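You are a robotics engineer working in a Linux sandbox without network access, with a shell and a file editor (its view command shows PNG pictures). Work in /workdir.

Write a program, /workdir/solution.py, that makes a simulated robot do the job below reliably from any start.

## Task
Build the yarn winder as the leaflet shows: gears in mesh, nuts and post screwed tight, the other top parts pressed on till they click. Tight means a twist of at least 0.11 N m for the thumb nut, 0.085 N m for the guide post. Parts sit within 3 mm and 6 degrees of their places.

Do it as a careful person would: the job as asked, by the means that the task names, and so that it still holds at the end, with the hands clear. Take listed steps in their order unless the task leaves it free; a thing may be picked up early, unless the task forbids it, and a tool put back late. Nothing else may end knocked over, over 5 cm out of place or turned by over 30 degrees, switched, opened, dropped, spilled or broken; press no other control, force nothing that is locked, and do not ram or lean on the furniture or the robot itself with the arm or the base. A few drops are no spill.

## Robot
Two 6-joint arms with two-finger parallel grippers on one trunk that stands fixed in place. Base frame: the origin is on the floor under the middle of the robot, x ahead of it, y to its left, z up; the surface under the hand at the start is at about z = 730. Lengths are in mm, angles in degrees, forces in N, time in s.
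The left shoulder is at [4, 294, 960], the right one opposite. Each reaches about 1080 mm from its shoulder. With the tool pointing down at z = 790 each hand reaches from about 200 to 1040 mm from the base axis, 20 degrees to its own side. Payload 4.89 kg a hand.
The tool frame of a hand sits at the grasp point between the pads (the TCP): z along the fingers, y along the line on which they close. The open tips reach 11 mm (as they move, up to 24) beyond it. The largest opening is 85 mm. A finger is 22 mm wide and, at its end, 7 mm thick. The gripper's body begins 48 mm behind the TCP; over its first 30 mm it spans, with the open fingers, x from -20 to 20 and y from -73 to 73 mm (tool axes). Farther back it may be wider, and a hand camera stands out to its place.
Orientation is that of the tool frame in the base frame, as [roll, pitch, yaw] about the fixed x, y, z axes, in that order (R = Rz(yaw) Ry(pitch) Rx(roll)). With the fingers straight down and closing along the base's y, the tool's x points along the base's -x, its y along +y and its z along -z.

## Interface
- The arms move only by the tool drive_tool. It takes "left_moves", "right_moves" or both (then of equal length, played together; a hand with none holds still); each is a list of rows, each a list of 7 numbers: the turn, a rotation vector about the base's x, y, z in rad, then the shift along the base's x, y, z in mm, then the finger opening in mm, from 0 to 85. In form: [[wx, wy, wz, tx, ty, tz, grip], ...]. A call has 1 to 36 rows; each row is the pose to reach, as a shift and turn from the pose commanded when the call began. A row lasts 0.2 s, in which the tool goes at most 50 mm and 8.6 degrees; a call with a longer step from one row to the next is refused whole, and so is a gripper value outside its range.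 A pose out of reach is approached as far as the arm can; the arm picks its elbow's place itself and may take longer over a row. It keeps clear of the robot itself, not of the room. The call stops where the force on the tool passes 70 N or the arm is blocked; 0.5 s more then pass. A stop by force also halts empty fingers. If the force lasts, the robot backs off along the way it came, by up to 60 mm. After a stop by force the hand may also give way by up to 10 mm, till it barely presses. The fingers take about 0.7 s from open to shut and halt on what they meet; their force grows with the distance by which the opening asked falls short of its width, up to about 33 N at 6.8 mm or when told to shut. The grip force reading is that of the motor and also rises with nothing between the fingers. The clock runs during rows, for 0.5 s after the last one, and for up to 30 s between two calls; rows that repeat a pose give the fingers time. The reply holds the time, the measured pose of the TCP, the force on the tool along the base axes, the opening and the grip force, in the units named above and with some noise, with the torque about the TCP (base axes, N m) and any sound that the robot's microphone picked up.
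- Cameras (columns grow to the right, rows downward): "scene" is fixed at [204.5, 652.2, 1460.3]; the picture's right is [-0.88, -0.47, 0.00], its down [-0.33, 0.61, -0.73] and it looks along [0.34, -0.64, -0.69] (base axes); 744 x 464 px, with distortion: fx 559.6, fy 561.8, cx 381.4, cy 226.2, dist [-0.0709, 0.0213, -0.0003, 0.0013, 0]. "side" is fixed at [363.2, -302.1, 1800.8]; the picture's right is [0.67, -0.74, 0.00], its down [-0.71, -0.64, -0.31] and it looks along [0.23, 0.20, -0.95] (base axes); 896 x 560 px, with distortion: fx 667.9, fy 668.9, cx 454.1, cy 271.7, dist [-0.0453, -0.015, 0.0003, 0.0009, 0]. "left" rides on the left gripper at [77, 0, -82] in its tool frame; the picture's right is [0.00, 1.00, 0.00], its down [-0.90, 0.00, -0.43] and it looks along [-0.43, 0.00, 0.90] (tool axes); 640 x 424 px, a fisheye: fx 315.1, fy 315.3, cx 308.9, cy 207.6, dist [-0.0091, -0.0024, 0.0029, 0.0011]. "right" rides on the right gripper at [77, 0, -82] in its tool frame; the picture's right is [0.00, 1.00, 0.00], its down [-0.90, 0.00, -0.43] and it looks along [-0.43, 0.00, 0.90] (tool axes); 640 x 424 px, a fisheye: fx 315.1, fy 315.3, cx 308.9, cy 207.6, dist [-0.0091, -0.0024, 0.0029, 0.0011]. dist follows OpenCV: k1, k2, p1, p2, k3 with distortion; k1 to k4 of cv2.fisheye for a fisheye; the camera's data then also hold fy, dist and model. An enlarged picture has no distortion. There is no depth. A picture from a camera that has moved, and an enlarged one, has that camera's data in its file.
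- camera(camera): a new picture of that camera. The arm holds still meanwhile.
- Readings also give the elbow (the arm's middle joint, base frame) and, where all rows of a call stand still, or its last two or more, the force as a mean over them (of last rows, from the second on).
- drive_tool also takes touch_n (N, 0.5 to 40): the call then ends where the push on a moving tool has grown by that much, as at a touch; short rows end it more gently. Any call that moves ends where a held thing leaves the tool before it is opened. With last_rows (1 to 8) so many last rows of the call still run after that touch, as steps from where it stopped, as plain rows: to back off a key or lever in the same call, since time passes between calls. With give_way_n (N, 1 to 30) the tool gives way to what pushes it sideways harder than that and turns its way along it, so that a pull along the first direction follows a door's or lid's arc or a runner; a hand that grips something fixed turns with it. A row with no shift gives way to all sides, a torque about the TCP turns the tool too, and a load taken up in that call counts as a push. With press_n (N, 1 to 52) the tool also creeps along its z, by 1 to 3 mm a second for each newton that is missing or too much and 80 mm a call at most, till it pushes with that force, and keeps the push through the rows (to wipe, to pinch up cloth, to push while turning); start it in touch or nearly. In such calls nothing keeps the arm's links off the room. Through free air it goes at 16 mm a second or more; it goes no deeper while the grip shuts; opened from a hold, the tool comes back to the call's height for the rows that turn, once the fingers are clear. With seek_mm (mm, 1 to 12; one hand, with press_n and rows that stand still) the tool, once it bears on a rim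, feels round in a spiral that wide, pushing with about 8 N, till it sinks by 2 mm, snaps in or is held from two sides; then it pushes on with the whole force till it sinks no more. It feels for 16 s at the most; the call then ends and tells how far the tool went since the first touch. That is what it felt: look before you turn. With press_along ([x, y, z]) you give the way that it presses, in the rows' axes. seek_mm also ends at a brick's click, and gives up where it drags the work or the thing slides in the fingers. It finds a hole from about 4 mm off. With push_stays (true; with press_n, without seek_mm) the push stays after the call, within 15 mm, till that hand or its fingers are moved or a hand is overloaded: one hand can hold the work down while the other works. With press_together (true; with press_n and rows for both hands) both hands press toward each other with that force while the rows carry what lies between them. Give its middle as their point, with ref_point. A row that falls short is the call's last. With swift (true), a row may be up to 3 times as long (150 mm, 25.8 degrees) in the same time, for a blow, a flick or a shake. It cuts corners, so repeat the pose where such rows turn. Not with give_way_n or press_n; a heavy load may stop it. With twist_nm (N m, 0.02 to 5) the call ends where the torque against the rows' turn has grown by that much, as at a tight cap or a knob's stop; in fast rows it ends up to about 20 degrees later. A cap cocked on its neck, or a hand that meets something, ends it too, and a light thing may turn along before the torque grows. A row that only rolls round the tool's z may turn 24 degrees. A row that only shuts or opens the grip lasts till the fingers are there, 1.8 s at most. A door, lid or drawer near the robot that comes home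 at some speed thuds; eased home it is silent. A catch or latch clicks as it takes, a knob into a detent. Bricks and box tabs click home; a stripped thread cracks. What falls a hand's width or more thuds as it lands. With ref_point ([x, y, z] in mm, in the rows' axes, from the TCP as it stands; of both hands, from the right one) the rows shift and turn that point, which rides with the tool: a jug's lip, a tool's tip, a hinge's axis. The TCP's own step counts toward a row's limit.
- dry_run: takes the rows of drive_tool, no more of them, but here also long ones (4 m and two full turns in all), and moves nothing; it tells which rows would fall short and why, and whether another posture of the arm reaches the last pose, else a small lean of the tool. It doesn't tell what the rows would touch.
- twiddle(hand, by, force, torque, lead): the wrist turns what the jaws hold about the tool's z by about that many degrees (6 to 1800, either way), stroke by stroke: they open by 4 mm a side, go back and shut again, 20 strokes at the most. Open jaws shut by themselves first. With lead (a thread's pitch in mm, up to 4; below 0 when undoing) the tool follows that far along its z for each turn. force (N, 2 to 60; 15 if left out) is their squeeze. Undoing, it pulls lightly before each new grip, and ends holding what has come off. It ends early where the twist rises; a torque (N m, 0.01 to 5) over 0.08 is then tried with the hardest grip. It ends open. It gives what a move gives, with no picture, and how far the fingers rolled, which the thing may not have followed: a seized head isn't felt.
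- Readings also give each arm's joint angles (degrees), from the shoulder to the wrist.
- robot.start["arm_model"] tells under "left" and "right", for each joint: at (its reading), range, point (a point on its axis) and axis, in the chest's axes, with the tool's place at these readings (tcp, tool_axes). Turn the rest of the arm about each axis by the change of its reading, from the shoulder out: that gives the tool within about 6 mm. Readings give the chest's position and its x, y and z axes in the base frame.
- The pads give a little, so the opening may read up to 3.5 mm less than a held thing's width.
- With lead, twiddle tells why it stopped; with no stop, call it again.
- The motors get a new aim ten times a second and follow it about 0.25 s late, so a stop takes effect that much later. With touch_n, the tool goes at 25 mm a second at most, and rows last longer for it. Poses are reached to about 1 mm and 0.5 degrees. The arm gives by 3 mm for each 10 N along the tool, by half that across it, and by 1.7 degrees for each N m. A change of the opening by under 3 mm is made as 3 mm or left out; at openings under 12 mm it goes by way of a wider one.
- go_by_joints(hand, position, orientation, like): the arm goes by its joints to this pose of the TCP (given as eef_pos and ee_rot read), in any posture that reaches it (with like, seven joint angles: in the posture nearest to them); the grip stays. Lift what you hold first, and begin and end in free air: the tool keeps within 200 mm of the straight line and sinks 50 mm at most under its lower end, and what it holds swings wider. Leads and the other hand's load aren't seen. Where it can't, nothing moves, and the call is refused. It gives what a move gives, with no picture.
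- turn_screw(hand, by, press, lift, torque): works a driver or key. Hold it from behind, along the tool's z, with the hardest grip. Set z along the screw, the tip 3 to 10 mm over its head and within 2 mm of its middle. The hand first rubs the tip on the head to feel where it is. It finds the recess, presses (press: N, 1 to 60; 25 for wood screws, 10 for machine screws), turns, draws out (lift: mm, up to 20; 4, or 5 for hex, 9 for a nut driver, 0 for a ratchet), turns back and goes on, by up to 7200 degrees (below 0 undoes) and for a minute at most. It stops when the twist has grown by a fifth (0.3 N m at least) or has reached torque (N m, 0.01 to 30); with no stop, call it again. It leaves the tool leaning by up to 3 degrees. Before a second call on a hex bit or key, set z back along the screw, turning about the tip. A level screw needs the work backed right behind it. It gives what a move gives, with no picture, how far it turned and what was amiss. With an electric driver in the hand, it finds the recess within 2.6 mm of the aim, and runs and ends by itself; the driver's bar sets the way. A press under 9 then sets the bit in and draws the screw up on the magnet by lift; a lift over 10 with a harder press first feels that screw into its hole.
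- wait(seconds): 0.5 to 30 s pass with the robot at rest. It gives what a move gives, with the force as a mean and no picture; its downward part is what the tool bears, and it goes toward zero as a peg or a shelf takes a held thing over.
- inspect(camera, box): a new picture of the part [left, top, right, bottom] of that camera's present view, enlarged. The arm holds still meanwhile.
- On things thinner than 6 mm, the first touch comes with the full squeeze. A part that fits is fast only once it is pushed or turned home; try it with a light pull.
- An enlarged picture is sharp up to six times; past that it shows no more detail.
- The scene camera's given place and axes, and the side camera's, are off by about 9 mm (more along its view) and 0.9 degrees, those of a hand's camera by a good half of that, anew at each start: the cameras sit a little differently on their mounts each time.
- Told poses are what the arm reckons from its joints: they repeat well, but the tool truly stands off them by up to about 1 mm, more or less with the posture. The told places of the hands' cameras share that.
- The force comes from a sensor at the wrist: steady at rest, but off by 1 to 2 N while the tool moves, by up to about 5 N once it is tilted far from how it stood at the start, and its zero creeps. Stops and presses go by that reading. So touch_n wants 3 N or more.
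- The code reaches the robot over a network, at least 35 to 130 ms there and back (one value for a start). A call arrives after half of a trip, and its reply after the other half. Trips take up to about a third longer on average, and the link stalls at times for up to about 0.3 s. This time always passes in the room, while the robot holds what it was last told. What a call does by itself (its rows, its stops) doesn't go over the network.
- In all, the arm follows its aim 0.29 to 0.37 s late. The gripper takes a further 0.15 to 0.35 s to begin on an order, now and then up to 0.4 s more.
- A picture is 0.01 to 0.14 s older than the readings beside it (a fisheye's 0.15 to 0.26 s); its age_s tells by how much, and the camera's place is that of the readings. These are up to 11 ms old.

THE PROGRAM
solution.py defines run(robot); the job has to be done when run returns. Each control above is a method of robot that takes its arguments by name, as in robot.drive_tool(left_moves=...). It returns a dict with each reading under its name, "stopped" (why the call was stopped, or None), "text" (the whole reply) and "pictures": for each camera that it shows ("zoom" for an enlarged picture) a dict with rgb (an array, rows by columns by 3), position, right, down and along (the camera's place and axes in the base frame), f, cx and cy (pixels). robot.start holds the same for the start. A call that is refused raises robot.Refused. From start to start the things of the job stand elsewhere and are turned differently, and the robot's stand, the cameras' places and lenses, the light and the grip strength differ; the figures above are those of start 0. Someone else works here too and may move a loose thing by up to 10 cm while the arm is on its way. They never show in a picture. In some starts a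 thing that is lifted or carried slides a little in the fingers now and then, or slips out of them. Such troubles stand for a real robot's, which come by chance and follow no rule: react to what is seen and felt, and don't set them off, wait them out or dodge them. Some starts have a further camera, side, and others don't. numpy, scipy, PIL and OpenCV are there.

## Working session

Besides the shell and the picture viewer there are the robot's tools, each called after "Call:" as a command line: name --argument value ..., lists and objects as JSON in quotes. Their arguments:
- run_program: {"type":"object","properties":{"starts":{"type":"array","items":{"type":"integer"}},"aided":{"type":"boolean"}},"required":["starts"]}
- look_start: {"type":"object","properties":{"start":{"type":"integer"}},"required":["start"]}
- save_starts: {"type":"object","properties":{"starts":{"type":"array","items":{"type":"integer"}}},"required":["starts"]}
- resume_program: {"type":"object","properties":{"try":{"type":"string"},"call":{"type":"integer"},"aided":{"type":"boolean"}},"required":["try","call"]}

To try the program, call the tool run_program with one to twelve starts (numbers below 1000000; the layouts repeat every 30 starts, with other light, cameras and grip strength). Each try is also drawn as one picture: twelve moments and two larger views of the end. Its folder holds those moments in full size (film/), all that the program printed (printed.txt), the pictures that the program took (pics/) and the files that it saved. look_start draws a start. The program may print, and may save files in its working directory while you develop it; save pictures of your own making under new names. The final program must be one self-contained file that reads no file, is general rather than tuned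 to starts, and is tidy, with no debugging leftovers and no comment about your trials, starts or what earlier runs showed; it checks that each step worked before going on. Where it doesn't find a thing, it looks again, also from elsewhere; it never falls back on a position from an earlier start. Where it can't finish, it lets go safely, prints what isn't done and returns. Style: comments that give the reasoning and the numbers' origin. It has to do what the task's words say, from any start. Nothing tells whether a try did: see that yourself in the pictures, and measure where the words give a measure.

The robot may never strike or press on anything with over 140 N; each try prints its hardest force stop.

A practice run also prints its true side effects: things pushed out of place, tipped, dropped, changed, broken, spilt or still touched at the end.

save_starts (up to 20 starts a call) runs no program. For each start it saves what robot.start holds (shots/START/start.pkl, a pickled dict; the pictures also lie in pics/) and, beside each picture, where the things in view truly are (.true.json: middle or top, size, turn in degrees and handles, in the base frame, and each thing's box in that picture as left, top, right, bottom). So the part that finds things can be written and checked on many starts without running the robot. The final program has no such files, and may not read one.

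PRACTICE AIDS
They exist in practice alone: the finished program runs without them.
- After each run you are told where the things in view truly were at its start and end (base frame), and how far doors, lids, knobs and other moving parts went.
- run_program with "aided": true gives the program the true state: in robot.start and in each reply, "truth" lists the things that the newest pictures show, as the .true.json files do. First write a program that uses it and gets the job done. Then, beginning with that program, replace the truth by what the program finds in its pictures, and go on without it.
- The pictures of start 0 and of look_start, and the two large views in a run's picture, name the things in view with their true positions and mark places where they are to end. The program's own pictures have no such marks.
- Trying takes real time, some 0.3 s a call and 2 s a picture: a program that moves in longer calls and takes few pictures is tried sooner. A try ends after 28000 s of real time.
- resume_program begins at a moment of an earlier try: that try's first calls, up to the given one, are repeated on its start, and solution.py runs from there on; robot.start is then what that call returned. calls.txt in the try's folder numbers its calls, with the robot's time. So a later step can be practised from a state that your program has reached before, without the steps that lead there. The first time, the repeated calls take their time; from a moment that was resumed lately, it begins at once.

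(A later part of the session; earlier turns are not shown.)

```bash
cd /workdir && cat dev/src/10_geom.py dev/src/20_shapes.py
```

```text
import collections
import copy
import functools
import itertools

import cv2
import numpy as np
from scipy.optimize import least_squares
from scipy.spatial.transform import Rotation

# ---------------------------------------------------------------------------------------------
# Geometry. Lengths are in mm, angles in degrees, and all is in the robot's base frame.
# ---------------------------------------------------------------------------------------------
X, Y, Z = np.eye(3)
DOWN = np.diag([-1.0, 1.0, -1.0])       # tool axes with the fingers straight down


def spin(vector):
    """Rotation matrix of a rotation vector in rad."""
    return cv2.Rodrigues(np.asarray(vector, float))[0]


def turn(axis, degrees):
    return spin(np.radians(degrees) * np.asarray(axis, float))


def unit(v):
    return v / np.maximum(np.linalg.norm(v, axis=-1, keepdims=True), 1e-9)


def heading(v):
    return float(np.degrees(np.arctan2(v[1], v[0])))


def bearing(degrees):
    return np.array([np.cos(np.radians(degrees)), np.sin(np.radians(degrees)), 0.0])


def wrap(degrees, period=360.0):
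    return (degrees + period / 2) % period - period / 2


def angle_between(a, b):
    return float(np.degrees(np.arctan2(np.linalg.norm(np.cross(a, b)), np.dot(a, b))))


def swing(a, b):
    """Rotation vector of the shortest turn from direction a to direction b."""
    return unit(np.cross(a, b)) * np.radians(angle_between(a, b))


class Pose:
    """A frame: its origin p and its axes as the columns of R."""

    def __init__(self, p, R=None):
        self.p = np.array(p, float)
        self.R = np.eye(3) if R is None else R

    def __matmul__(self, other):
        if isinstance(other, Pose):
            return Pose(self.p + self.R @ other.p, self.R @ other.R)
        return self.p + np.asarray(other, float) @ self.R.T

    def __add__(self, shift):
        return Pose(self.p + shift, self.R)

    def inv(self):
        return Pose(-self.p @ self.R, self.R.T)

    def turned(self, R, about=None):
        """This frame turned by R (base axes) about a point, by default its own origin."""
        about = self.p if about is None else about
        return Pose(about + R @ (self.p - about), R @ self.R)

    @property
    def axis(self):
        return self.R[:, 2]


def block(pose, low, high, rounded=0.0):
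    """The box from low to high in the frame `pose`, its upright edges rounded, as one row."""
    low, high = np.array(low, float), np.array(high, float)
    return np.r_[pose @ ((low + high) / 2), pose.R.ravel(), (high - low) / 2, rounded]


def column(pose, radius, low, high):
    return block(pose, [-radius, -radius, low], [radius, radius, high], radius)


def behind(points, eye, blocks, margin):
    """Which points the blocks, grown by the margin, hide from the eye."""
    hidden = np.zeros(points.shape[:-1], bool)
    for row in blocks:
        R, half = row[3:12].reshape(3, 3), row[12:15] + margin
        start, ray = (eye - row[:3]) @ R, (points - eye) @ R + 1e-9
        a, b = (-half - start) / ray, (half - start) / ray
        enter, leave = np.minimum(a, b).max(-1), np.maximum(a, b).min(-1)
        hidden |= (enter < leave) & (enter < 1) & (leave > 0)
    return hidden


# ---------------------------------------------------------------------------------------------
# The hand
# ---------------------------------------------------------------------------------------------
# The camera's nominal frame in the tool frame (right, down, along), from the robot's data sheet.
CAMERA = Pose([77, 0, -82], turn(Y, -25.5) @ turn(Z, 90))


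def fingertip(opening):
    """How far the tips reach beyond the TCP: they swing on 57 mm links, from 11 (open) to 24."""
    return np.sqrt(57 ** 2 - (opening / 2 - 6) ** 2) - 33.2


# ---------------------------------------------------------------------------------------------
# Shapes
# ---------------------------------------------------------------------------------------------
def circle(radius, height, spacing):
    a = np.linspace(0, 2 * np.pi, max(16, int(2 * np.pi * radius / spacing)), endpoint=False)
    out = np.stack([np.cos(a), np.sin(a), 0 * a], 1)
    return out * radius + height * Z, np.cross(Z, out)


def line(a, b, spacing):
    a, b = np.asarray(a, float), np.asarray(b, float)
    n = max(1, int(np.linalg.norm(b - a) / spacing))
    return a + (np.arange(n)[:, None] + 0.5) / n * (b - a), np.tile(unit(b - a), (n, 1))


def joined(curves):
    return np.vstack([c[0] for c in curves]), np.vstack([c[1] for c in curves])


class Turned:
    """A solid of revolution about z, from z = 0 up; `profile` lists (radius, height) outside.

    `rims` are the circles that show as edges, `extra` any further curves."""

    def __init__(self, profile, rims, spacing=1.5, extra=()):
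        self.radii, self.heights = np.array(profile, float).T
        self.height, self.radius = self.heights[-1], self.radii.max()
        self.middle = self.height / 2 * Z
        self.spacing = spacing
        self.fixed = joined([circle(r, h, spacing) for r, h in rims] + list(extra))

    def radius_at(self, height):
        return np.interp(height, self.heights + 1e-6 * np.arange(len(self.heights)), self.radii, 0, 0)

    def blocks(self, points, eye):
        """Whether the solid lies between each point and the eye (both in its own frame)."""
        path = points[:, None] + unit(eye - points)[:, None] * np.geomspace(0.4, 120, 36)[:, None]
        inside = np.hypot(path[..., 0], path[..., 1]) < self.radius_at(path[..., 2]) - 0.1
        return inside.any(1)

    def contour(self, eye):
        curves = [self.fixed]
        away, toward = np.hypot(eye[0], eye[1]), heading(eye)
        for r0, h0, r1, h1 in zip(self.radii, self.heights, self.radii[1:], self.heights[1:]):
            if h1 - h0 >= self.spacing and r0 > 0:
                # The two lines along which the eye's rays graze this cone.
                cosine = (r0 + (r1 - r0) * (eye[2] - h0) / (h1 - h0)) / max(away, 1e-6)
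                for side in (-1, 1) if abs(cosine) < 1 else ():
                    out = bearing(toward + side * np.degrees(np.arccos(cosine)))
                    curves.append(line(r0 * out + h0 * Z, r1 * out + h1 * Z, self.spacing))
        points, tangents = joined(curves)
        seen = ~self.blocks(points, eye)
        return points[seen], tangents[seen]


def moved(curve, pose):
    return pose @ curve[0], curve[1] @ pose.R.T


class Gear(Turned):
    """A module-3 spur gear, 10 mm thick, with a tooth on its x axis and a hub on top."""

    def __init__(self, teeth, hub, rims, extra=()):
        self.teeth, pitch = teeth, 1.5 * teeth
        flank = np.array([[pitch - 4.5, 2.5, 10], [pitch - 0.1, 2.05, 10], [pitch + 2.3, 0.85, 10]])
        corners = np.vstack([flank * [1, -1, 1], flank[::-1]])
        outline = np.vstack([corners @ turn(Z, 360 * k / teeth).T for k in range(teeth)])
        edges = [line(a, b, 1.5) for a, b in zip(outline, np.roll(outline, -1, 0))]
        super().__init__([(pitch - 4.6, 0), (pitch - 4.6, 10)] + hub, rims, extra=edges + list(extra))
        self.radius = pitch + 2.5

    def contour(self, eye):
        points, tangents = super().contour(eye)
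        above = points[:, 2] > 9.9          # lower down the teeth break up the outline
        return points[above], tangents[above]


class Eye(Turned):
    """A cap with a ring of round wire on top; the ring is open along the x axis."""

    def __init__(self, profile, rims, height, ring, wire):
        super().__init__(profile, rims, 1.0)
        self.wire, self.core = wire, moved(circle(ring, 0, 0.8), Pose(height * Z, turn(Y, 90)))

    def contour(self, eye):
        core, tangents = self.core
        aside = self.wire * unit(np.cross(tangents, eye - core))
        wire, tangents = np.vstack([core + aside, core - aside]), np.vstack([tangents, tangents])
        seen = ~self.blocks(wire, eye)
        return joined([super().contour(eye), (wire[seen], tangents[seen])])


class Plate:
    """Edges that are all taken to be in view: the flat things that the parts lie beside."""

    def __init__(self, curves):
        self.fixed, self.middle = joined(curves), np.zeros(3)

    def contour(self, eye):
        return self.fixed


def polygon(corners, spacing):
    return [line(a, b, spacing) for a, b in zip(corners, np.roll(corners, -1, 0))]


class Kind:
    """A kind of part. Its frame has z along its bore, and z = 0 at the face that goes on first.

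    colour: its log_colour less the table's.
    grip: width of the jaws and height of the fingertips on it for a hold from above.
    side: the height on it for a hold while it lies on its side.
    rest: tilt of its axis and height of its middle while it lies so.
    even: it is the same either way up."""

    def __init__(self, name, shape, colour, grip, side=None, rest=None, even=False, count=1):
        self.name, self.shape, self.colour, self.count = name, shape, np.array(colour), count
        self.grip, self.side, self.rest, self.even = grip, side, rest, even
        self.height, self.radius = shape.height, shape.radius
        # A few stacked cylinders (radius, low, high) that enclose it.
        self.bulk = []
        for low in np.arange(0, self.height):
            radius = self.radius if isinstance(shape, Gear) and low < 10 else shape.radius_at(low + 0.5)
            radius = max(radius, 9.3) if shape.radii[-1] == 0 else radius       # the eye's ring
            if self.bulk and abs(radius - self.bulk[-1][0]) < 4.2:
                self.bulk[-1] = max(radius, self.bulk[-1][0]), self.bulk[-1][1], low + 1
            else:
                self.bulk.append((radius, low, low + 1))
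        self.surface = np.vstack([circle(radius, height, 9)[0] for radius, low, high in self.bulk
                                  for height in np.linspace(low, high, 2 + int((high - low) / 15))])


# The kit's measures were taken from calibrated close-ups of the parts, to about 0.1 mm.
CRANK = np.array([30.5, 0, 0])          # the large gear's crank pin: 8 mm across, top at z = 30
WHITE, BLACK = (0.28, 0.1, 0.03), (-0.8, 0.07, 0.08)
SPACER = Kind("spacer", Turned([(10.5, 0), (11, 0.5), (11, 9.5), (10.5, 10)],
                               [(11, 0.5), (11, 9.5), (4.3, 9.5), (4.85, 10), (4.3, 0.5)], 1.0),
              WHITE, (22, 2), 5, (90, 11), even=True, count=3)
NUT = Kind("thumb nut", Turned([(8, 0), (8, 2.5), (12, 2.5), (12, 12.5), (11.5, 13)],
                               [(12, 2.8), (11.55, 13), (3.3, 12.4), (3.9, 13)], 1.0),
           (-0.22, 0.27, -0.61), (24, 7), 7.5, (90, 12), count=3)
SMALL = Kind("small gear", Gear(12, [(12, 10), (12, 39.5), (11.5, 40), (8, 40), (8, 47.8), (6.3, 50)],
                                [(12, 10), (12, 39.5), (8, 47.8), (6.3, 50), (4.85, 50)]),
             (-0.72, -0.28, 0.46), (24, 21), 28, (107, 16.5))
MIDDLE = Kind("middle gear", Gear(18, [(13, 10), (13, 21.5), (12.5, 22)],
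                                  [(13, 10), (13, 21.5), (4.3, 21.5), (4.85, 22)]), (-0.31, 0.35, -0.9), (26, 12.5))
LARGE = Kind("large gear", Gear(30, [(14, 10), (14, 21.5), (13.5, 22)],
                                [(14, 10), (14, 21.5), (4.3, 21.5), (4.85, 22)],
                                [moved(circle(r, h, 0.7), Pose(CRANK)) for r, h in ((2.6, 30), (4, 28.3))]),
             (-0.53, 0.9, 0.02), (28, 12.5))
PLATTER = Kind("platter", Turned([(41, 0), (41, 4), (17.9, 4), (17.9, 14.4), (16.3, 16)],
                                 [(41, 0), (41, 4), (17.9, 4), (17.9, 14.4), (16.3, 16), (8.85, 16)], 2.0),
               BLACK, (35.8, 5.5))
POST = Kind("guide post", Turned([(10.5, 0), (11, 0.5), (11, 16), (9, 24), (9, 70.3), (8.3, 71), (4, 71),
                                  (4, 79), (2.4, 81)], [(11, 0.5), (11, 16), (8.9, 70.5), (2.4, 81)]),
            (-0.08, 0.27, -0.23), (18, 40), 42, (92.1, 10.1))
SPOOL = Kind("tension spool", Turned([(11.4, 0), (12, 0.6), (12, 6), (8, 11), (8, 19), (12, 24), (12, 29.4),
                                      (11.4, 30)],
                                     [(12, 0.6), (12, 6), (8, 11), (8, 19), (12, 24), (12, 29.4), (3.4, 0),
                                      (3.4, 30)], 1.0),
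             (-0.54, -0.41, -0.24), (24, 3), 13.7, (90, 12), even=True)
EYE = Kind("guide eye", Eye([(8.5, 0), (9, 0.5), (9, 16.5), (7.5, 18), (0, 18), (0, 35)],
                            [(9, 0.5), (8.7, 17.0)], 25.5, 8, 1.5),
           BLACK, (18, 4), 12.3, (98, 8.7))
HANDLE = Kind("crank handle", Turned([(8.5, 0), (9, 0.5), (9, 21.5), (11.6, 34), (11.6, 48), (7, 54)],
                                     [(9, 0.5), (9, 21.5), (7, 54)]),
              (0.12, 0.2, -0.15), (23.2, 29), 39, (85.6, 11.0))
CONE = Kind("winding cone", Turned([(24.5, 0), (25, 1), (17.7, 83), (19.6, 86), (19.6, 88.5), (18.3, 90)],
                                   [(25, 0.5), (18.5, 0), (19.2, 89.3)], 2.5),
            WHITE, (39.2, 61), 55, (93.6, 22.3))
KINDS = [SPACER, NUT, SMALL, MIDDLE, LARGE, PLATTER, POST, SPOOL, EYE, HANDLE, CONE]

# The winder's base. Its frame lies on its top face amid the four screws, y along the row of axles.
BASE_THICK = 20.0
BASE_LOW, BASE_HIGH = np.array([-64.0, -122.0]), np.array([64.0, 175.0])
SCREWS = np.array([[x, y, 0] for x in (-53, 53) for y in (-111.55, 111.55)])
SCREW = Turned([(4.75, 0), (3.9, 1.2)], [(4.75, 0), (3.9, 1.2)], 0.6)
PINS = {"large": np.array([0, -58.6, 43.5]), "middle": np.array([0, 14.35, 43.5]),      # their tips
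        "small": np.array([0, 60.15, 77.8]), "stud": np.array([-30, 148.55, 12.8]),
        "pin": np.array([30, 148.55, 23.0]), "crank": np.array([0, -89.1, 40.0])}
BASE = Plate(polygon(np.array([[-64, -122, 0], [64, -122, 0], [64, 175, 0], [-64, 175, 0]]), 4.0)
             + [moved(circle(4.75, 0, 1.2), Pose(s)) for s in SCREWS])

# The leaflet's stand: a board that leans back by 30 degrees, on a flat foot behind it. Its frame
# lies on the table at the middle of the board's lower edge.
BOARD_WIDE, BOARD_LONG, FOOT_DEEP = 420.0, 303.0, 193.0
BOARD = Pose([0, 0, 3], turn(Y, 30))
LEAFLET = Plate([moved(c, BOARD) for c in polygon(
    np.array([[0, -1, 0], [0, 1, 0], [0, 1, 1], [0, -1, 1]]) * [1, BOARD_WIDE / 2, BOARD_LONG], 5.0)])
```

```bash
cd /workdir && cat dev/src/30_vision.py dev/src/40_arm.py
```

```text
# ---------------------------------------------------------------------------------------------
# Seeing: a known shape is placed so that its contour falls on the edges in a picture.
# ---------------------------------------------------------------------------------------------
def log_colour(rgb):
    """Brightness, redness and blueness as logarithms, so that light and colour cast only add."""
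    r, g, b = np.moveaxis(np.log(np.asarray(rgb, np.float32) + 12), -1, 0)
    return np.stack([(r + g + b) / 3, r - g, b - g], -1)


def sample(image, uv):
    flat = uv.reshape(len(uv), -1, 2).astype(np.float32)
    out = cv2.remap(image, flat[..., 0], flat[..., 1], cv2.INTER_LINEAR,
                    borderMode=cv2.BORDER_REPLICATE)
    return out.reshape(uv.shape[:-1] + image.shape[2:])


class View:
    """A picture of a hand's camera, with the tool's pose and opening when it was taken."""

    def __init__(self, picture, tool, mount, opening):
        self.pic, self.tool, self.opening = picture, tool, opening
        self.cam = tool @ mount
        self.fisheye = picture.get("model") == "fisheye"
        self.size = np.array(picture["rgb"].shape[1::-1])
        self.colour = log_colour(picture["rgb"])
        # Shadows change the brightness but hardly the hue, so hue counts double for edges.
        self.edges = self.colour * np.float32([1, 2, 2])

    def project(self, points):
        pic = self.pic
        local = (np.asarray(points, float) - self.cam.p) @ self.cam.R
        xy, depth = local[..., :2], local[..., 2:]
        if self.fisheye:
            angle = np.arctan2(np.linalg.norm(xy, axis=-1, keepdims=True), depth)
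            xy = unit(xy) * angle * np.polyval([*pic["dist"][::-1], 1], angle ** 2)
        else:
            xy = xy / np.maximum(depth, 1.0)
        return xy * [pic["f"], pic.get("fy", pic["f"])] + [pic["cx"], pic["cy"]]

    def ray(self, uv):
        pic = self.pic
        xy = (np.asarray(uv, float) - [pic["cx"], pic["cy"]]) / [pic["f"], pic.get("fy", pic["f"])]
        radius = np.linalg.norm(xy, axis=-1, keepdims=True)
        angle = np.arctan(radius)
        if self.fisheye:
            angle = radius / np.polyval([*pic["dist"][::-1], 1], radius ** 2)
        return np.concatenate([unit(xy) * np.sin(angle), np.cos(angle)], -1) @ self.cam.R.T

    def on_plane(self, uv, height):
        ray = self.ray(uv)
        return self.cam.p + ray * (height - self.cam.p[2]) / np.minimum(ray[..., 2:], -1e-3)

    def px_per_mm(self, point):
        side = unit(np.cross(point - self.cam.p, self.cam.R[:, 1]))
        return float(np.linalg.norm(self.project(point + side) - self.project(point)))

    def shows(self, points, margin=1.0):
        """Which points are inside the picture and not behind the hand's own fingers."""
        uv = self.project(points)
        inside = ((uv > 3) & (uv < self.size - 4)).all(-1)
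        inside &= unit(points - self.cam.p) @ self.cam.axis > 0.5   # the image circle ends at 60 degrees
        tip, half = fingertip(self.opening), self.opening / 2
        hand = [block(self.tool, [-20, -45, -103], [20, 45, -48])]
        for pose in (self.tool, self.tool @ Pose([0, 0, 0], turn(Z, 180))):
            hand += [block(pose, [-11, half, tip - 45], [11, half + 13, tip]),
                     block(pose, [-20, half, -100], [20, half + 38, tip - 42])]
        return inside & ~behind(points, self.cam.p, hand, margin)

    def contour(self, shape, pose, hidden=()):
        """The shape's contour clear of the `hidden` blocks: its points, their pixels and normals."""
        points, tangents = shape.contour(pose.inv() @ self.cam.p)
        world = pose @ points
        keep = self.shows(world) & ~behind(world, self.cam.p, hidden, 0.0)
        uv = self.project(world[keep])
        along = unit(self.project(world[keep] + 0.05 * tangents[keep] @ pose.R.T) - uv)
        return points[keep], uv, along[:, ::-1] * [1, -1]


EDGE = 0.03         # a step in log colour per pixel that counts as half an edge; grain is far less


def search(view, shape, poses, reach, grain=1.0, hidden=()):
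    """Slide each pose up to `reach` over its level plane; gives (score, pose), best first.

    `grain` is the pixel size in mm to which the picture is reduced for this."""
    scale = view.px_per_mm(poses[0].p)
    shrink = min(1.0, 1 / (scale * grain))
    image = cv2.resize(view.edges, None, fx=shrink, fy=shrink, interpolation=cv2.INTER_AREA)
    image = cv2.GaussianBlur(image, (0, 0), 0.7)
    n = int(np.ceil(reach * scale * shrink))
    outlines = [view.contour(shape, pose, hidden)[1:] for pose in poses]
    pixels = [np.rint((uv + 0.5) * shrink - 0.5).astype(int) for uv, _ in outlines]
    if min(len(px) for px in pixels) < 12:
        return [(0.0, poses[0])]
    low, high = np.vstack(pixels).min(0) - n, np.vstack(pixels).max(0) + n + 1
    image = np.pad(image, ((n + 2, n + 2), (n + 2, n + 2), (0, 0)), "edge")
    gy, gx = np.gradient(image[low[1] + n + 2:high[1] + n + 2, low[0] + n + 2:high[0] + n + 2],
                         axis=(0, 1))
    across = np.array([np.linalg.norm(gx * np.cos(a) + gy * np.sin(a), axis=-1)
                       for a in np.arange(12) * np.pi / 12])
    # An edge counts for the direction that it has, and not for the one across it.
    maps = np.maximum(across - np.roll(across, 6, 0), 0) / (across.max(0) + 2 * EDGE)
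    found = []
    for pose, px, (_, normal) in zip(poses, pixels, outlines):
        kinds = np.rint(np.arctan2(normal[:, 1], normal[:, 0]) * 12 / np.pi).astype(int) % 12
        total = sum(maps[k, v - n:v + n + 1, u - n:u + n + 1] for k, (u, v) in zip(kinds, px - low))
        dv, du = np.unravel_index(total.argmax(), total.shape)
        middle = pose @ shape.middle
        moved = view.on_plane(view.project(middle) + np.array([du - n, dv - n]) / shrink, middle[2])
        found.append((float(total.max()) / len(px), pose + (moved - middle)))
    return sorted(found, key=lambda item: -item[0])


def refine(view, shape, pose, freedom, reach=1.5, hidden=()):
    """Least-squares fit of a nearly right pose; gives it and the share of contour that has edges.

    Each row of `freedom` is a motion (shift in mm, turn in rad about the shape's middle) by
    which the pose is uncertain."""
    freedom = np.asarray(freedom, float)
    start, middle = pose, pose @ shape.middle

    def posed(amounts):
        motion = amounts @ freedom
        return start.turned(spin(motion[3:]), middle) + motion[:3]

    scale = view.px_per_mm(middle)
    image = cv2.GaussianBlur(view.edges, (0, 0), 0.8)
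    amounts, support = np.zeros(len(freedom)), 0.0
    finest = max(1.0, 0.15 * scale)
    for width in np.geomspace(max(reach * scale, 1.5 * finest), finest, 6):
        pose = posed(amounts)
        points, uv, normal = view.contour(shape, pose, hidden)
        if len(points) < 12:
            return start, 0.0
        steps = np.arange(-np.ceil(2 * width) - 2, np.ceil(2 * width) + 2.1, 0.5)
        along = normal[:, None, None, ::-1] * [1, -1] * np.linspace(-2, 2, 5)[:, None]
        strip = sample(image, uv[:, None, None] + normal[:, None, None] * steps[:, None, None] + along)
        strip = strip.mean(2)
        slope = np.linalg.norm(strip[:, 2:] - strip[:, :-2], axis=-1)
        before, here, after = slope[:, :-2], slope[:, 1:-1], slope[:, 2:]
        offset = steps[2:-2] + 0.25 * (before - after) / np.minimum(before - 2 * here + after, -1e-6)
        # Every edge near a contour point pulls on it, by its strength and nearness.
        strength = ((here > before) & (here >= after)) * here ** 2 / (here ** 2 + EDGE ** 2)
        rates = np.stack([((view.project(posed(amounts + 0.01 * e) @ points) - uv) * normal).sum(1)
                          for e in np.eye(len(freedom))], 1) * 100
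        # The errors of neighbouring points go together: a contour is worth about ten measurements.
        change, prior = np.zeros(len(freedom)), len(points) / 10 * max(0.15 * scale, 0.3, width / 3) ** 2
        for _ in range(8):
            near = np.exp(-np.minimum(((offset - (rates @ change)[:, None]) / width) ** 2, 50))
            weight = strength * near
            pull = (weight * np.where(strength > 0, offset, 0)).sum(1)
            change = np.linalg.solve(rates.T @ (rates * weight.sum(1)[:, None]) + prior * np.eye(len(change)),
                                     rates.T @ pull - prior * amounts)
        amounts = amounts + change
        support = float(weight.max(1).mean())
    return posed(amounts), support


def motions(shifts=(), turns=()):
    """Rows for refine: shifts as vectors in mm, turns as vectors in degrees."""
    return [[*s, 0, 0, 0] for s in shifts] + [[0, 0, 0, *np.radians(t)] for t in turns]


# ---------------------------------------------------------------------------------------------
# Reach and clearance
# ---------------------------------------------------------------------------------------------
# Link lengths as robot.start["arm_model"] gives them; the left arm mirrors the right one.
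SHOULDER, UPPER_ARM, FOREARM, OFFSET, WRIST, HAND = np.array([60.0, 420, 960]), 425, 392, 134, 100, 242


def posture(side, tool):
    """Roll of the last joint, and balls (x, y, z, radius) that cover the arm, for a tool pose.

    None where a joint would be near its limit or the arm near a stretched or flat posture."""
    origin = SHOULDER * [1, side, 1]
    wrist = tool.p - HAND * tool.axis - origin
    if np.hypot(*wrist[:2]) < 200:
        return None
    out = bearing(heading(wrist) + side * np.degrees(np.arcsin(OFFSET / np.hypot(*wrist[:2]))))
    across = np.array([-out[1], out[0], 0])
    link = unit(np.cross(tool.axis, across))
    knuckle = wrist - WRIST * link
    r, h = knuckle @ out, knuckle[2]
    bend = np.arccos(np.clip((r * r + h * h - UPPER_ARM ** 2 - FOREARM ** 2) / (2 * UPPER_ARM * FOREARM), -1, 1))
    lift = np.arctan2(r, h) - np.arctan2(FOREARM * np.sin(bend), UPPER_ARM + FOREARM * np.cos(bend))
    roll = np.degrees(np.arctan2(np.cross(link, tool.R[:, 0]) @ tool.axis, -link @ tool.R[:, 0]))
    if not 14 < np.degrees(bend) < 152 or abs(tool.axis @ across) > 0.9 or abs(roll) > 170:
        return None
    elbow = UPPER_ARM * (np.sin(lift) * out + np.cos(lift) * Z)
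    end = r * out + h * Z
    links = [(wrist + 60 * tool.axis, wrist - 20 * tool.axis, 42, 3), (wrist, knuckle - 20 * link, 43, 4),
             (knuckle, end + side * 15 * across, 46, 5), (end, elbow, 48, 9), (elbow, elbow, 70, 1)]
    return roll, np.vstack([np.c_[origin + np.linspace(a, b, n), np.full(n, radius)]
                            for a, b, radius, n in links])


@functools.lru_cache
def hand_balls(opening):
    """Balls that cover the gripper and its camera, in the tool frame; the tips as bare points."""
    tip, half = fingertip(opening), opening / 2
    balls = []
    for side in (-1, 1):
        for x in (-11, -5.5, 0, 5.5, 11):
            for back, thick in ((0, 7), (6, 13), (14, 13), (22, 13), (30, 13), (38, 13)):
                balls += [(x, side * (half + out), tip - back, 0) for out in (0, thick)]
        # The linkage: from the finger's root out to its knee, and on to the knuckle by the palm.
        root, knee = np.array([half + 8, tip - 42]), np.array([half + 25, tip - 48])
        knuckle = np.array([55 + half / 5, -64 - half / 2])
        for y, z in np.vstack([np.linspace(root, knee, 3), np.linspace(knee, knuckle, 6)[1:]]):
            balls += [(x, side * y, z, 8) for x in (-10, 10)]
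        balls += [(0, side * 10, -66, 20), (0, side * 22, -82, 22)]
    balls += [(0, 0, z, 40) for z in (-120, -145, -170)]
    balls += [(-43, 0, -102, 27), (52, 0, -114, 13), (81, 0, -100, 23)]
    return np.array(balls, float)


def placed(pose, balls):
    return np.c_[pose @ balls[:, :3], balls[:, 3]]


def clearance(balls, blocks):
    """The least distance between any ball and any block."""
    if not len(blocks):
        return np.inf
    blocks = np.asarray(blocks)
    local = np.einsum("kbi,kij->kbj", balls[:, :3] - blocks[:, None, :3], blocks[:, 3:12].reshape(-1, 3, 3))
    over = np.abs(local) - blocks[:, None, 12:15]
    rounded = blocks[:, 15:]
    x, y, z = over[..., 0] + rounded, over[..., 1] + rounded, over[..., 2]
    flat = np.hypot(np.maximum(x, 0), np.maximum(y, 0)) + np.minimum(np.maximum(x, y), 0) - rounded
    gap = np.hypot(np.maximum(flat, 0), np.maximum(z, 0)) + np.minimum(np.maximum(flat, z), 0)
    return float((gap - balls[:, 3]).min())


def lean_and_yaw(R):
    lean = swing(-Z, R[:, 2])
    return lean, heading((spin(-lean) @ R @ DOWN)[:, 0])


def glide(side, start, end, shift, degrees):
    """Poses on the straight way between two, at most so far apart, without the first.

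    The wrist can't turn endlessly, so the yaw goes the way round that its last joint allows."""
    (lean0, yaw0), (lean1, yaw1) = lean_and_yaw(start.R), lean_and_yaw(end.R)
    yaw = wrap(yaw1 - yaw0)
    ends = posture(side, start), posture(side, end)
    if all(ends):
        yaw += 360 * round((ends[1][0] - ends[0][0] - yaw) / 360)
    n = int(np.ceil(max(1, np.linalg.norm(end.p - start.p) / shift,
                        (abs(yaw) + np.degrees(np.linalg.norm(lean1 - lean0))) / degrees)))
    return [Pose(start.p + t * (end.p - start.p),
                 spin(lean0 + t * (lean1 - lean0)) @ turn(Z, yaw0 + t * yaw) @ DOWN)
            for t in np.arange(1, n + 1) / n]


# ---------------------------------------------------------------------------------------------
# An arm
# ---------------------------------------------------------------------------------------------
class Setback(Exception):
    """A step went wrong in a way that another attempt may mend."""


class Arm:
    def __init__(self, robot, name):
        self.robot, self.name, self.side = robot, name, 1 if name == "left" else -1
        self.mount = CAMERA         # where its camera truly sits, once calibrated
        self.base = None            # the winder's base as this arm reckons it
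        # Where it waits: high up before its own shoulder, out of the other's way.
        self.park = Pose([380, 400 * self.side, 1080], DOWN)
        self.asked = 85.0           # the opening last asked for
        self.held = None            # the Thing in its jaws, and
        self.hold = None            # that thing's pose in the tool frame
        self.sounds = []
        self.read(robot.start)

    def read(self, reply):
        self.reply = reply
        self.sounds += [reply["heard"]] if reply.get("heard") else []
        angles = reply[self.name + "_ee_rot"]
        self.tool = Pose(reply[self.name + "_eef_pos"],
                         Rotation.from_euler("xyz", angles, degrees=True).as_matrix())
        self.opening = float(np.clip(reply[self.name + "_gripper_width"], 0, 85))
        return reply

    def drive(self, poses, **options):
        """One call through these poses, which count from where the tool is measured to be."""
        rows = [[*Rotation.from_matrix(pose.R @ self.tool.R.T).as_rotvec(), *(pose.p - self.tool.p),
                 self.asked] for pose in poses]
        rows = {self.name + "_moves": np.round(rows, 5).tolist()}
        return self.read(self.robot.drive_tool(**rows, **options))

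    def move(self, *goals, step=45.0, settle=1, **options):
        """Go through the goals on straight lines; gives why it was stopped, or None."""
        poses = []
        for start, end in zip((self.tool, *goals), goals):
            poses += glide(self.side, start, end, step, 8.0)
        poses += poses[-1:] * settle
        # A call's turn must stay under half a circle to be written as one rotation vector.
        for first in range(0, len(poses), 20):
            if self.drive(poses[first:first + 20], **options)["stopped"]:
                break
        return self.reply["stopped"]

    def jaws(self, opening):
        self.asked = float(np.clip(opening, 0, 85))
        return self.drive([self.tool] * 2)

    def shut_on(self, width):
        """Grip something this wide as hard as the jaws can (they are told 6.8 mm less for that)."""
        self.jaws(width - 9)

    def look(self, point=None, radius=None):
        """A whole picture, or one enlarged round a point so that it shows that radius."""
        if point is None:
            picture = self.robot.camera(camera=self.name)["pictures"][self.name]
        else:
            lens = View(self.robot.start["pictures"][self.name], self.tool, self.mount, self.opening)
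            half = np.clip(radius * lens.px_per_mm(point), 40, lens.size[1] / 2 - 1)
            centre = np.clip(lens.project(point), half, lens.size - 1 - half)
            box = [int(v) for v in (*(centre - half), *(centre + half))]
            picture = self.robot.inspect(camera=self.name, box=box)["pictures"]["zoom"]
        # The picture's axes come with more digits than the tool's angles do.
        axes = Rotation.from_matrix(np.column_stack([picture[k] for k in ("right", "down", "along")]))
        return View(picture, Pose(self.tool.p, axes.as_matrix() @ CAMERA.R.T), self.mount, self.opening)


def aimed(point, distance, yaw, pitch=0.0):
    """The tool pose from which the camera has this point in the middle of its picture.

    At pitch 0 the fingers point down; at 25.5 degrees the camera does."""
    R = turn(Z, yaw) @ turn(Y, pitch) @ DOWN
    return Pose(point - R @ (CAMERA.p + distance * CAMERA.axis), R)
```

```bash
cd /workdir && cat dev/src/50_calib.py dev/src/60_survey.py
```

```text
# ---------------------------------------------------------------------------------------------
# The base, and the calibration of a hand's camera on it
# ---------------------------------------------------------------------------------------------
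TABLE = 730.0       # about; each arm measures it by the base


def top_view(view, height, reach=420, grain=2.0):
    """The picture laid onto a level plane: its points, their colours, and which ones it shows."""
    steps = np.arange(-reach, reach, grain)
    centre = view.cam.p + 100 * unit(view.cam.axis * [1, 1, 0])
    x, y = np.meshgrid(centre[0] + steps, centre[1] + steps, indexing="ij")
    points = np.stack([x, y, np.full_like(x, height)], -1)
    return points, sample(view.colour, view.project(points)), view.shows(points, 2)


def table_colour(colour):
    """The table is the one wide green thing: take the middle of the greener half of a view."""
    green = -colour[:, 1] - colour[:, 2]
    calm = np.abs(colour[:, 1] - colour[:, 2]) < 0.3
    return np.median(colour[calm & (green >= np.percentile(green[calm], 50))], axis=0)


def find_base(view):
    """The base's pose from one whole picture, or None: a brown oblong with its four screws."""
    points, colour, seen = top_view(view, TABLE + BASE_THICK)
    hue = colour - table_colour(colour[seen])
    brown = seen & (hue[..., 1] > 0.2) & (hue[..., 1] < 0.9) & (hue[..., 0] < -0.2) & (hue[..., 2] > -0.4)
    brown = cv2.morphologyEx(brown.astype(np.uint8), cv2.MORPH_CLOSE, np.ones((3, 3)))
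    cover = cv2.blur(cv2.morphologyEx(brown, cv2.MORPH_OPEN, np.ones((9, 9))).astype(np.float32), (151, 67))
    if cover.max() < 0.5:
        return None
    middle = points[cover > cover.max() - 0.02].mean(0)
    offset = np.r_[(BASE_LOW + BASE_HIGH) / 2, 0]
    poses = [Pose(middle - turn(Z, yaw) @ offset, turn(Z, yaw)) for yaw in np.arange(-12, 12.1, 1.0)]
    score, pose = search(view, BASE, poses, 30, 2.0)[0]
    return pose if score > 0.2 else None


def solve_mount(views, base, mount):
    """The camera's true mount and the base's pose that best explain the screws in all views.

    Gives them with the scatter that is left, in mm, and the number of screws that were used."""
    def unpack(v):
        return CAMERA @ Pose(v[:3], spin(v[3:6])), Pose(v[6:9], spin(v[9] * Z))

    def misses(v):
        mount, base = unpack(v)
        out = []
        for view, screws, pixels, scale in sightings:
            view.cam = view.tool @ mount
            out.append((view.project(base @ screws) - pixels).ravel() / scale)
        # The data sheet's spread for the mount, 5 mm and half a degree, keeps it in bounds.
        return np.concatenate(out + [v[:3] * 0.2 / 5, v[3:6] * 0.2 / 0.01])

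    shift = CAMERA.inv() @ mount
    values = np.r_[shift.p, Rotation.from_matrix(shift.R).as_rotvec(), base.p, np.radians(heading(base.R[:, 0]))]
    for rough in (True, False):
        mount, base = unpack(values)
        sightings = []
        for view in views:
            view.cam = view.tool @ mount
            guess = base
            if rough:
                # An uncalibrated camera sees the base shifted, turned and at a wrong distance.
                along = unit(base.p - view.cam.p)
                guesses = [search(view, BASE, [Pose(base.p + d * along, turn(Z, a) @ base.R)
                                               for a in (-1, 0, 1)], 25, 1.5)[0] for d in (-8, 0, 8)]
                guess = max(guesses, key=lambda item: item[0])[1]
                guess = refine(view, BASE, guess, motions(5 * np.eye(3), np.eye(3)), 2.5)[0]
            found = []
            for screw in SCREWS[view.shows(guess @ SCREWS, 6)]:
                pose = search(view, SCREW, [Pose(guess @ screw)], 2.5 if rough else 1.5, 0.6)[0][1]
                pose, support = refine(view, SCREW, pose, motions([5 * X, 5 * Y]), 0.6)
                if support > 0.3:
                    found.append((screw, view.project(pose.p)))
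            if found:
                sightings.append((view, *map(np.array, zip(*found)), view.px_per_mm(base.p)))
        if not sightings:
            return mount, base, np.inf, 0
        fit = least_squares(misses, values, x_scale=[1, 1, 1, 0.01, 0.01, 0.01, 1, 1, 1, 0.01],
                            loss="cauchy", f_scale=1.0 if rough else 0.3)
        values = fit.x
    left = np.abs(fit.fun[:-6])
    return (*unpack(values), float(1.48 * np.median(left)), int((left < 0.8).sum() // 2))


# Yaw, pitch, distance and sideways shift of the calibrating views: turns about two axes tell the
# camera's place, near and far its tilt, and the shifts its roll from the base's yaw.
CALIBRATION = [(0, 20, 380, 110), (0, 10, 330, -110), (0, 0, 255, 0), (80, 18, 300, 30), (110, 0, 280, -30),
               (0, -18, 290, 0), (-110, 0, 280, 30), (-80, 18, 300, -30)]


# ---------------------------------------------------------------------------------------------
# Finding what lies on the table
# ---------------------------------------------------------------------------------------------
def find_leaflet(view, base):
    """The leaflet's pose, or None: its board is looked for anywhere behind the base."""
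    # Its print has bolder edges than its white rim, so only the loss of the table's green counts.
    _, colour, seen = top_view(view, base.p[2] - BASE_THICK, 250, 5.0)
    greenness = cv2.GaussianBlur(view.colour - table_colour(colour[seen]), (0, 0), 1.0)[..., 1:].sum(-1)
    view = copy.copy(view)
    view.edges = np.clip(greenness, 0.02, 0.11)[..., None] * np.float32([2, 2, 2])
    poses = [base @ Pose([x, y, -BASE_THICK], turn(Z, yaw))
             for x in (160, 210, 260) for y in range(-90, 181, 30) for yaw in range(-8, 9, 2)]
    score, pose = search(view, LEAFLET, poses, 28, 3.0)[0]
    return refine(view, LEAFLET, pose, motions([9 * X, 9 * Y], [2 * Z]), 8.0)[0] if score > 0.2 else None


def table_edge(views, base, outward, hidden):
    """How far from the base's middle the table ends, along one of the base's axes, or None."""
    reach, run = np.arange(200, 800, 2.0), np.arange(-300, 301, 6.0)
    points = base @ (reach[:, None, None] * outward + run[:, None] * np.cross(Z, outward) - BASE_THICK * Z)
    steps = []
    for view in views:
        colour = cv2.blur(sample(view.edges, view.project(points)), (5, 1))
        seen = view.shows(points, 2) & ~behind(points, view.cam.p, hidden, 10)
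        steps.append(np.where(seen[4:] & seen[:-4], np.linalg.norm(colour[4:] - colour[:-4], axis=-1), -1))
    # The edge is the first line out from the base along which nearly everything changes colour.
    lines = np.array([np.percentile(row[row >= 0], 25) if (row >= 0).sum() > 30 else 0 for row in np.hstack(steps)])
    return float(reach[2 + np.argmax(lines > 0.07)]) if lines.max() > 0.07 else None


class Spot:
    """A patch of a picture that isn't the table's colour, as it lies on the table."""

    def __init__(self, view, points, colours):
        self.view = view
        (x, y), size, angle = cv2.minAreaRect(points[:, :2].astype(np.float32))
        self.frame, self.size = Pose([x, y, points[0, 2]], turn(Z, angle)), np.array(size) + 2
        self.colour = np.median(colours, axis=0)


def mismatch(colour, kind):
    """How unlike a kind's colour this one is, both less the table's; under 1 is alike."""
    # Glare mixes white into a colour, most of all on brass.
    glare = np.linspace(0, 0.7 if kind is NUT else 0.25, 8)[:, None]
    tints = kind.colour + glare * (np.array([0.5, 0.08, 0.05]) - kind.colour)
    return np.linalg.norm((colour - tints) / [0.55, 0.14, 0.17], axis=1).min()


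def find_spots(view, table, hidden, reach=420, grain=2.0):
    """All spots in a picture, apart from what the `hidden` blocks cover."""
    points, colour, seen = top_view(view, table + 8, reach, grain)
    seen &= ~behind(points, view.cam.p, hidden, 3)
    if seen.sum() < 500:
        return []
    colour = cv2.GaussianBlur(colour - table_colour(colour[seen]), (0, 0), 0.8)
    contrast = colour
    for slack in (1.3, 1.0, 1.0):
        # Sun and shade shift the table between warm and cold, but leave it green.
        greenness, warmth = contrast[..., 1] + contrast[..., 2], contrast[..., 1] - contrast[..., 2]
        odd = seen & ((np.abs(greenness) > 0.07 * slack) | (np.abs(warmth) > 0.24 * slack))
        bare = cv2.erode((seen & ~odd).astype(np.float32), np.ones((3, 3)))
        around = cv2.GaussianBlur(np.dstack([colour * bare[..., None], bare]), (0, 0), 24 / grain)
        contrast = colour - around[..., :3] / (around[..., 3:] + 1e-3)
    odd = cv2.morphologyEx(odd.astype(np.uint8), cv2.MORPH_OPEN, np.ones((2, 2)))
    count, labels = cv2.connectedComponents(cv2.morphologyEx(odd, cv2.MORPH_CLOSE, np.ones((3, 3))))
    patches = (labels == label for label in range(1, count))
    return [Spot(view, points[patch], contrast[patch]) for patch in patches if patch.sum() * grain ** 2 > 50]


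def resting(kind, point, lying, step):
    """The poses that a part can have with its middle over a point of the surface that bears it."""
    if lying:
        tilt, height = kind.rest
        turns = [turn(Z, a) @ turn(Y, tilt) for a in np.arange(0, 180 if kind.even else 360, step)]
    else:
        height = kind.height / 2
        period = 180 if kind is EYE else 360 / kind.shape.teeth if isinstance(kind.shape, Gear) else 0
        turns = [turn(Z, a) for a in np.linspace(0, period, 12 if kind is EYE else 6 if period else 1, False)]
    return [Pose(point + height * Z - R @ kind.shape.middle, R) for R in turns]


def propose(spot, table, kinds, hidden):
    """What a spot may be: (kind, pose) for each kind and way of resting that has its colour and size."""
    view, found = spot.view, []
    grain = max(0.5, 1 / view.px_per_mm(spot.frame.p))
    for kind in (kind for kind in kinds if mismatch(spot.colour, kind) < 1.4):
        for lying in (False, True) if kind.rest else (False,):
            height = kind.rest[1] if lying else kind.height / 2
            point = view.on_plane(view.project(spot.frame.p), table + height) - height * Z
            poses = resting(kind, point, lying, 12)
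            # The kind's outline, laid on the spot's plane, has to be about as long as the spot.
            outline = view.on_plane(view.project(poses[0] @ kind.surface), spot.frame.p[2])
            length = max(cv2.minAreaRect(outline[:, :2].astype(np.float32))[1])
            if 0.4 < spot.size.max() / length < 1.45:
                reach = 5 + max(0.0, length - spot.size.max()) / 2
                found.append((kind, search(view, kind.shape, poses, reach, grain, hidden)[0][1]))
    return found


def likeness(view, kind, pose, hidden):
    """How well a picture bears out a part in this pose, from 0 to 1; None if it doesn't show the place."""
    middle = pose @ kind.shape.middle
    inside = pose @ (kind.surface * [0.7, 0.7, 0.8] + kind.shape.middle / 5)
    shown = view.shows(inside, 2) & ~behind(inside, view.cam.p, hidden, 0)
    if shown.mean() < 0.7:
        return None
    around = np.vstack([circle(max(kind.radius, kind.height / 2) + gap, 0, 5)[0] for gap in (15, 35)]) + middle
    table = table_colour(sample(view.colour, view.project(around[view.shows(around, 2)])))
    colour = np.median(sample(view.colour, view.project(inside[shown])), axis=0) - table
    edges = search(view, kind.shape, [pose], 2.5, max(0.5, 1 / view.px_per_mm(middle)), hidden)[0][0]
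    return edges / (1 + 0.3 * mismatch(colour, kind) ** 3)


def fit_resting(view, kind, point, reach, hidden):
    """The exact pose of a part near a point of the surface that bears it, with its likeness."""
    results = []
    for lying in (False, True) if kind.rest else (False,):
        found = search(view, kind.shape, resting(kind, point, lying, 8), reach, 0.7, hidden)
        # A lying part looks much the same end for end, so the best pose of either way is tried.
        reverse = [item for item in found if item[1].axis @ found[0][1].axis < 0]
        for _, pose in found[:1] + reverse[:1]:
            freedom = motions([3 * X, 3 * Y, 0.3 * Z], [5 * Z] if lying or len(found) > 1 else [])
            results.append(refine(view, kind.shape, pose, freedom, 1.5, hidden))
    pose, support = max(results, key=lambda item: item[1])
    if kind is LARGE:
        # The teeth leave the turn open by multiples of 12 degrees; the steel crank pin settles it.
        poses = [pose @ Pose([0, 0, 0], turn(Z, a)) for a in range(0, 360, 12)]
        pin = CRANK + np.arange(12, 19)[:, None] * Z
        pose = min(poses, key=lambda p: sample(view.colour, view.project(p @ pin))[:, 1].mean())
    return pose, support


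def fit_held(view, kind, pose):
    """The pose of a part between the pads, last known as `pose`, and the share of contour seen."""
    x, y, z = view.tool.R.T
    middle = pose @ kind.shape.middle
    twist = [3 * pose.axis] if kind is EYE or isinstance(kind.shape, Gear) else []

    def fitted(poses, reach, slide, tilt):
        found = search(view, kind.shape, poses, reach, 0.3 if reach < 3 else 0.6)[0][1]
        if kind is EYE:
            rolled = [found @ Pose([0, 0, 0], turn(Z, a)) for a in range(-32, 33, 4)]
            found = search(view, kind.shape, rolled, 1.5, 0.3)[0][1]
        return refine(view, kind.shape, found, motions([slide * x, 0.5 * y, slide * z], [tilt * y] + twist), 0.6)

    # Mostly it sits as it did. Else it has slid along the pads or swung about the line between them.
    same = fitted([pose], 2.0, 0.4, 0.5)
    slid = fitted([pose.turned(turn(y, tilt), middle) + -drop * Z
                   for drop in (0, 2.5, 5, 8) for tilt in (0, -5, 5, -10, 10, -16, 16)], 9.0, 1.5, 3.0)
    # A shift along the line of sight hardly shows, so it can't be told from a flaw of the model.
    apart = np.linalg.norm(view.project(same[0] @ kind.surface) - view.project(slid[0] @ kind.surface), axis=1)
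    apart = apart.max() / view.px_per_mm(middle)
    print("   same", round(same[1], 2), "slid", round(slid[1], 2), ((slid[0].p - pose.p) @ view.tool.R).round(1), round(apart, 1))
    return slid if slid[1] > same[1] + 0.06 and apart > 1.0 else same


class Thing:
    """One part of the kit."""

    def __init__(self, kind, pose):
        self.kind, self.pose = kind, pose
        self.mounted = False

    @property
    def middle(self):
        return self.pose @ self.kind.shape.middle

    @property
    def upright(self):
        return self.pose.axis[2] > 0.9

    def balls(self):
        points = self.pose @ self.kind.surface
        return np.c_[points, np.zeros(len(points))]

    def blocks(self):
        blocks = [column(self.pose, *cylinder) for cylinder in self.kind.bulk]
        if self.kind is LARGE:
            blocks.append(column(self.pose @ Pose(CRANK), 4, 10, 30))
        return blocks


class Bench:
    """What is known of the table and the things on it."""

    def __init__(self, base, leaflet, right, near):
        self.base, self.table = base, base.p[2] - BASE_THICK
        self.things, self.strangers = [], []
        self.winder = [block(base, [*BASE_LOW, -BASE_THICK], [*BASE_HIGH, 0])]
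        self.pins = {name: column(base @ Pose(tip * [1, 1, 0]), 4, 0, tip[2]) for name, tip in PINS.items() if name != 'crank'}
        # The leaflet's stand is loose, so it gets 6 mm more all round for the error of its fit.
        wide = BOARD_WIDE / 2 + 6
        self.row = (base.inv() @ leaflet.p)[0]
        rear = self.row + FOOT_DEEP + 10
        self.room = [block(leaflet @ BOARD, [-6, -wide, -6], [40, wide, BOARD_LONG + 6]),
                     block(leaflet, [0, -wide, 0], [FOOT_DEEP + 6, wide, 8]),
                     block(leaflet, [130, -wide, 0], [FOOT_DEEP + 6, wide, 230]),
                     # Beyond the table's right edge and behind the leaflet there may be walls.
                     block(base, [-2000, -2000, -800], [2000, -right, 2000]),
                     block(base, [rear, -2000, -800], [2000, 2000, 2000])]
        self.floor = block(base, [-2000, -2000, -40], [10 - near, 2000, -8])
        self.limits = np.array([-near, -right]), np.array([rear, 2000])

    def fixed(self):
        """Blocks for the base with all that is on it."""
        mounted = [row for thing in self.things if thing.mounted for row in thing.blocks()]
        return self.winder + list(self.pins.values()) + mounted

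    def obstacles(self, *apart):
        loose = [row for thing in self.things if thing not in apart for row in thing.blocks()]
        return self.winder + list(self.pins.values()) + loose + self.room + self.strangers

    def spots(self, view, reach=420):
        return find_spots(view, self.table, self.fixed() + self.room + [self.floor], reach)

    def missing(self, kind):
        return kind.count - sum(thing.kind is kind for thing in self.things)

    def take_stock(self, views):
        """Match the spots in these views with the parts that are still missing; gives the spots."""
        wanted = {kind: self.missing(kind) for kind in KINDS}
        spots = [spot for view in views for spot in self.spots(view)]
        hidden, ranked = self.fixed() + self.room, []
        for spot in spots:
            for kind, pose in propose(spot, self.table, [kind for kind in KINDS if wanted[kind]], hidden):
                if any(other.kind is kind and np.linalg.norm(other.pose.p - pose.p) < 3 for _, other in ranked):
                    continue
                # One picture can mislead (glare whitens brass, a slant view lays a tall part down).
                scores = [likeness(view, kind, pose, hidden) for view in views if unit(view.cam.p - pose.p)[2] > 0.6]
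                scores = [score for score in scores if score is not None]
                # Other kits have like parts, but farther from this base.
                far = max(0.0, np.linalg.norm(pose.p - self.base.p) - 430)
                ranked.append((sum(scores) / (len(scores) + 0.3) - far / 500, Thing(kind, pose)))
        # Large parts come first among equals, as a detail of one can look like a small part.
        for score, thing in sorted(ranked, key=lambda item: -item[0] * item[1].kind.height ** 0.1):
            taken = [row for other in self.things for row in other.blocks()] + self.strangers
            if score > 0.15 and wanted[thing.kind] and clearance(thing.balls(), taken) > 0 \
                    and all(clearance(other.balls(), thing.blocks()) > 0 for other in self.things):
                self.things.append(thing)
                wanted[thing.kind] -= 1
        return spots

    def note_strangers(self, spots):
        """Keep the spots that are no part of the kit as obstacles."""
        self.strangers = []
        known = [row for thing in self.things for row in thing.blocks()]
        for spot in spots:
            if spot.size.min() > 13 and not behind(spot.frame.p[None], spot.view.cam.p, known, 6)[0]:
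                # Strange things are low, but for those in a row with the leaflet: other leaflets.
                tall = (self.base.inv() @ spot.frame.p)[0] > self.row + 20 and spot.size.max() > 90
                self.strangers.append(block(spot.frame, [*(-spot.size / 2), -8], [*(spot.size / 2), 280 if tall else 35]))
```

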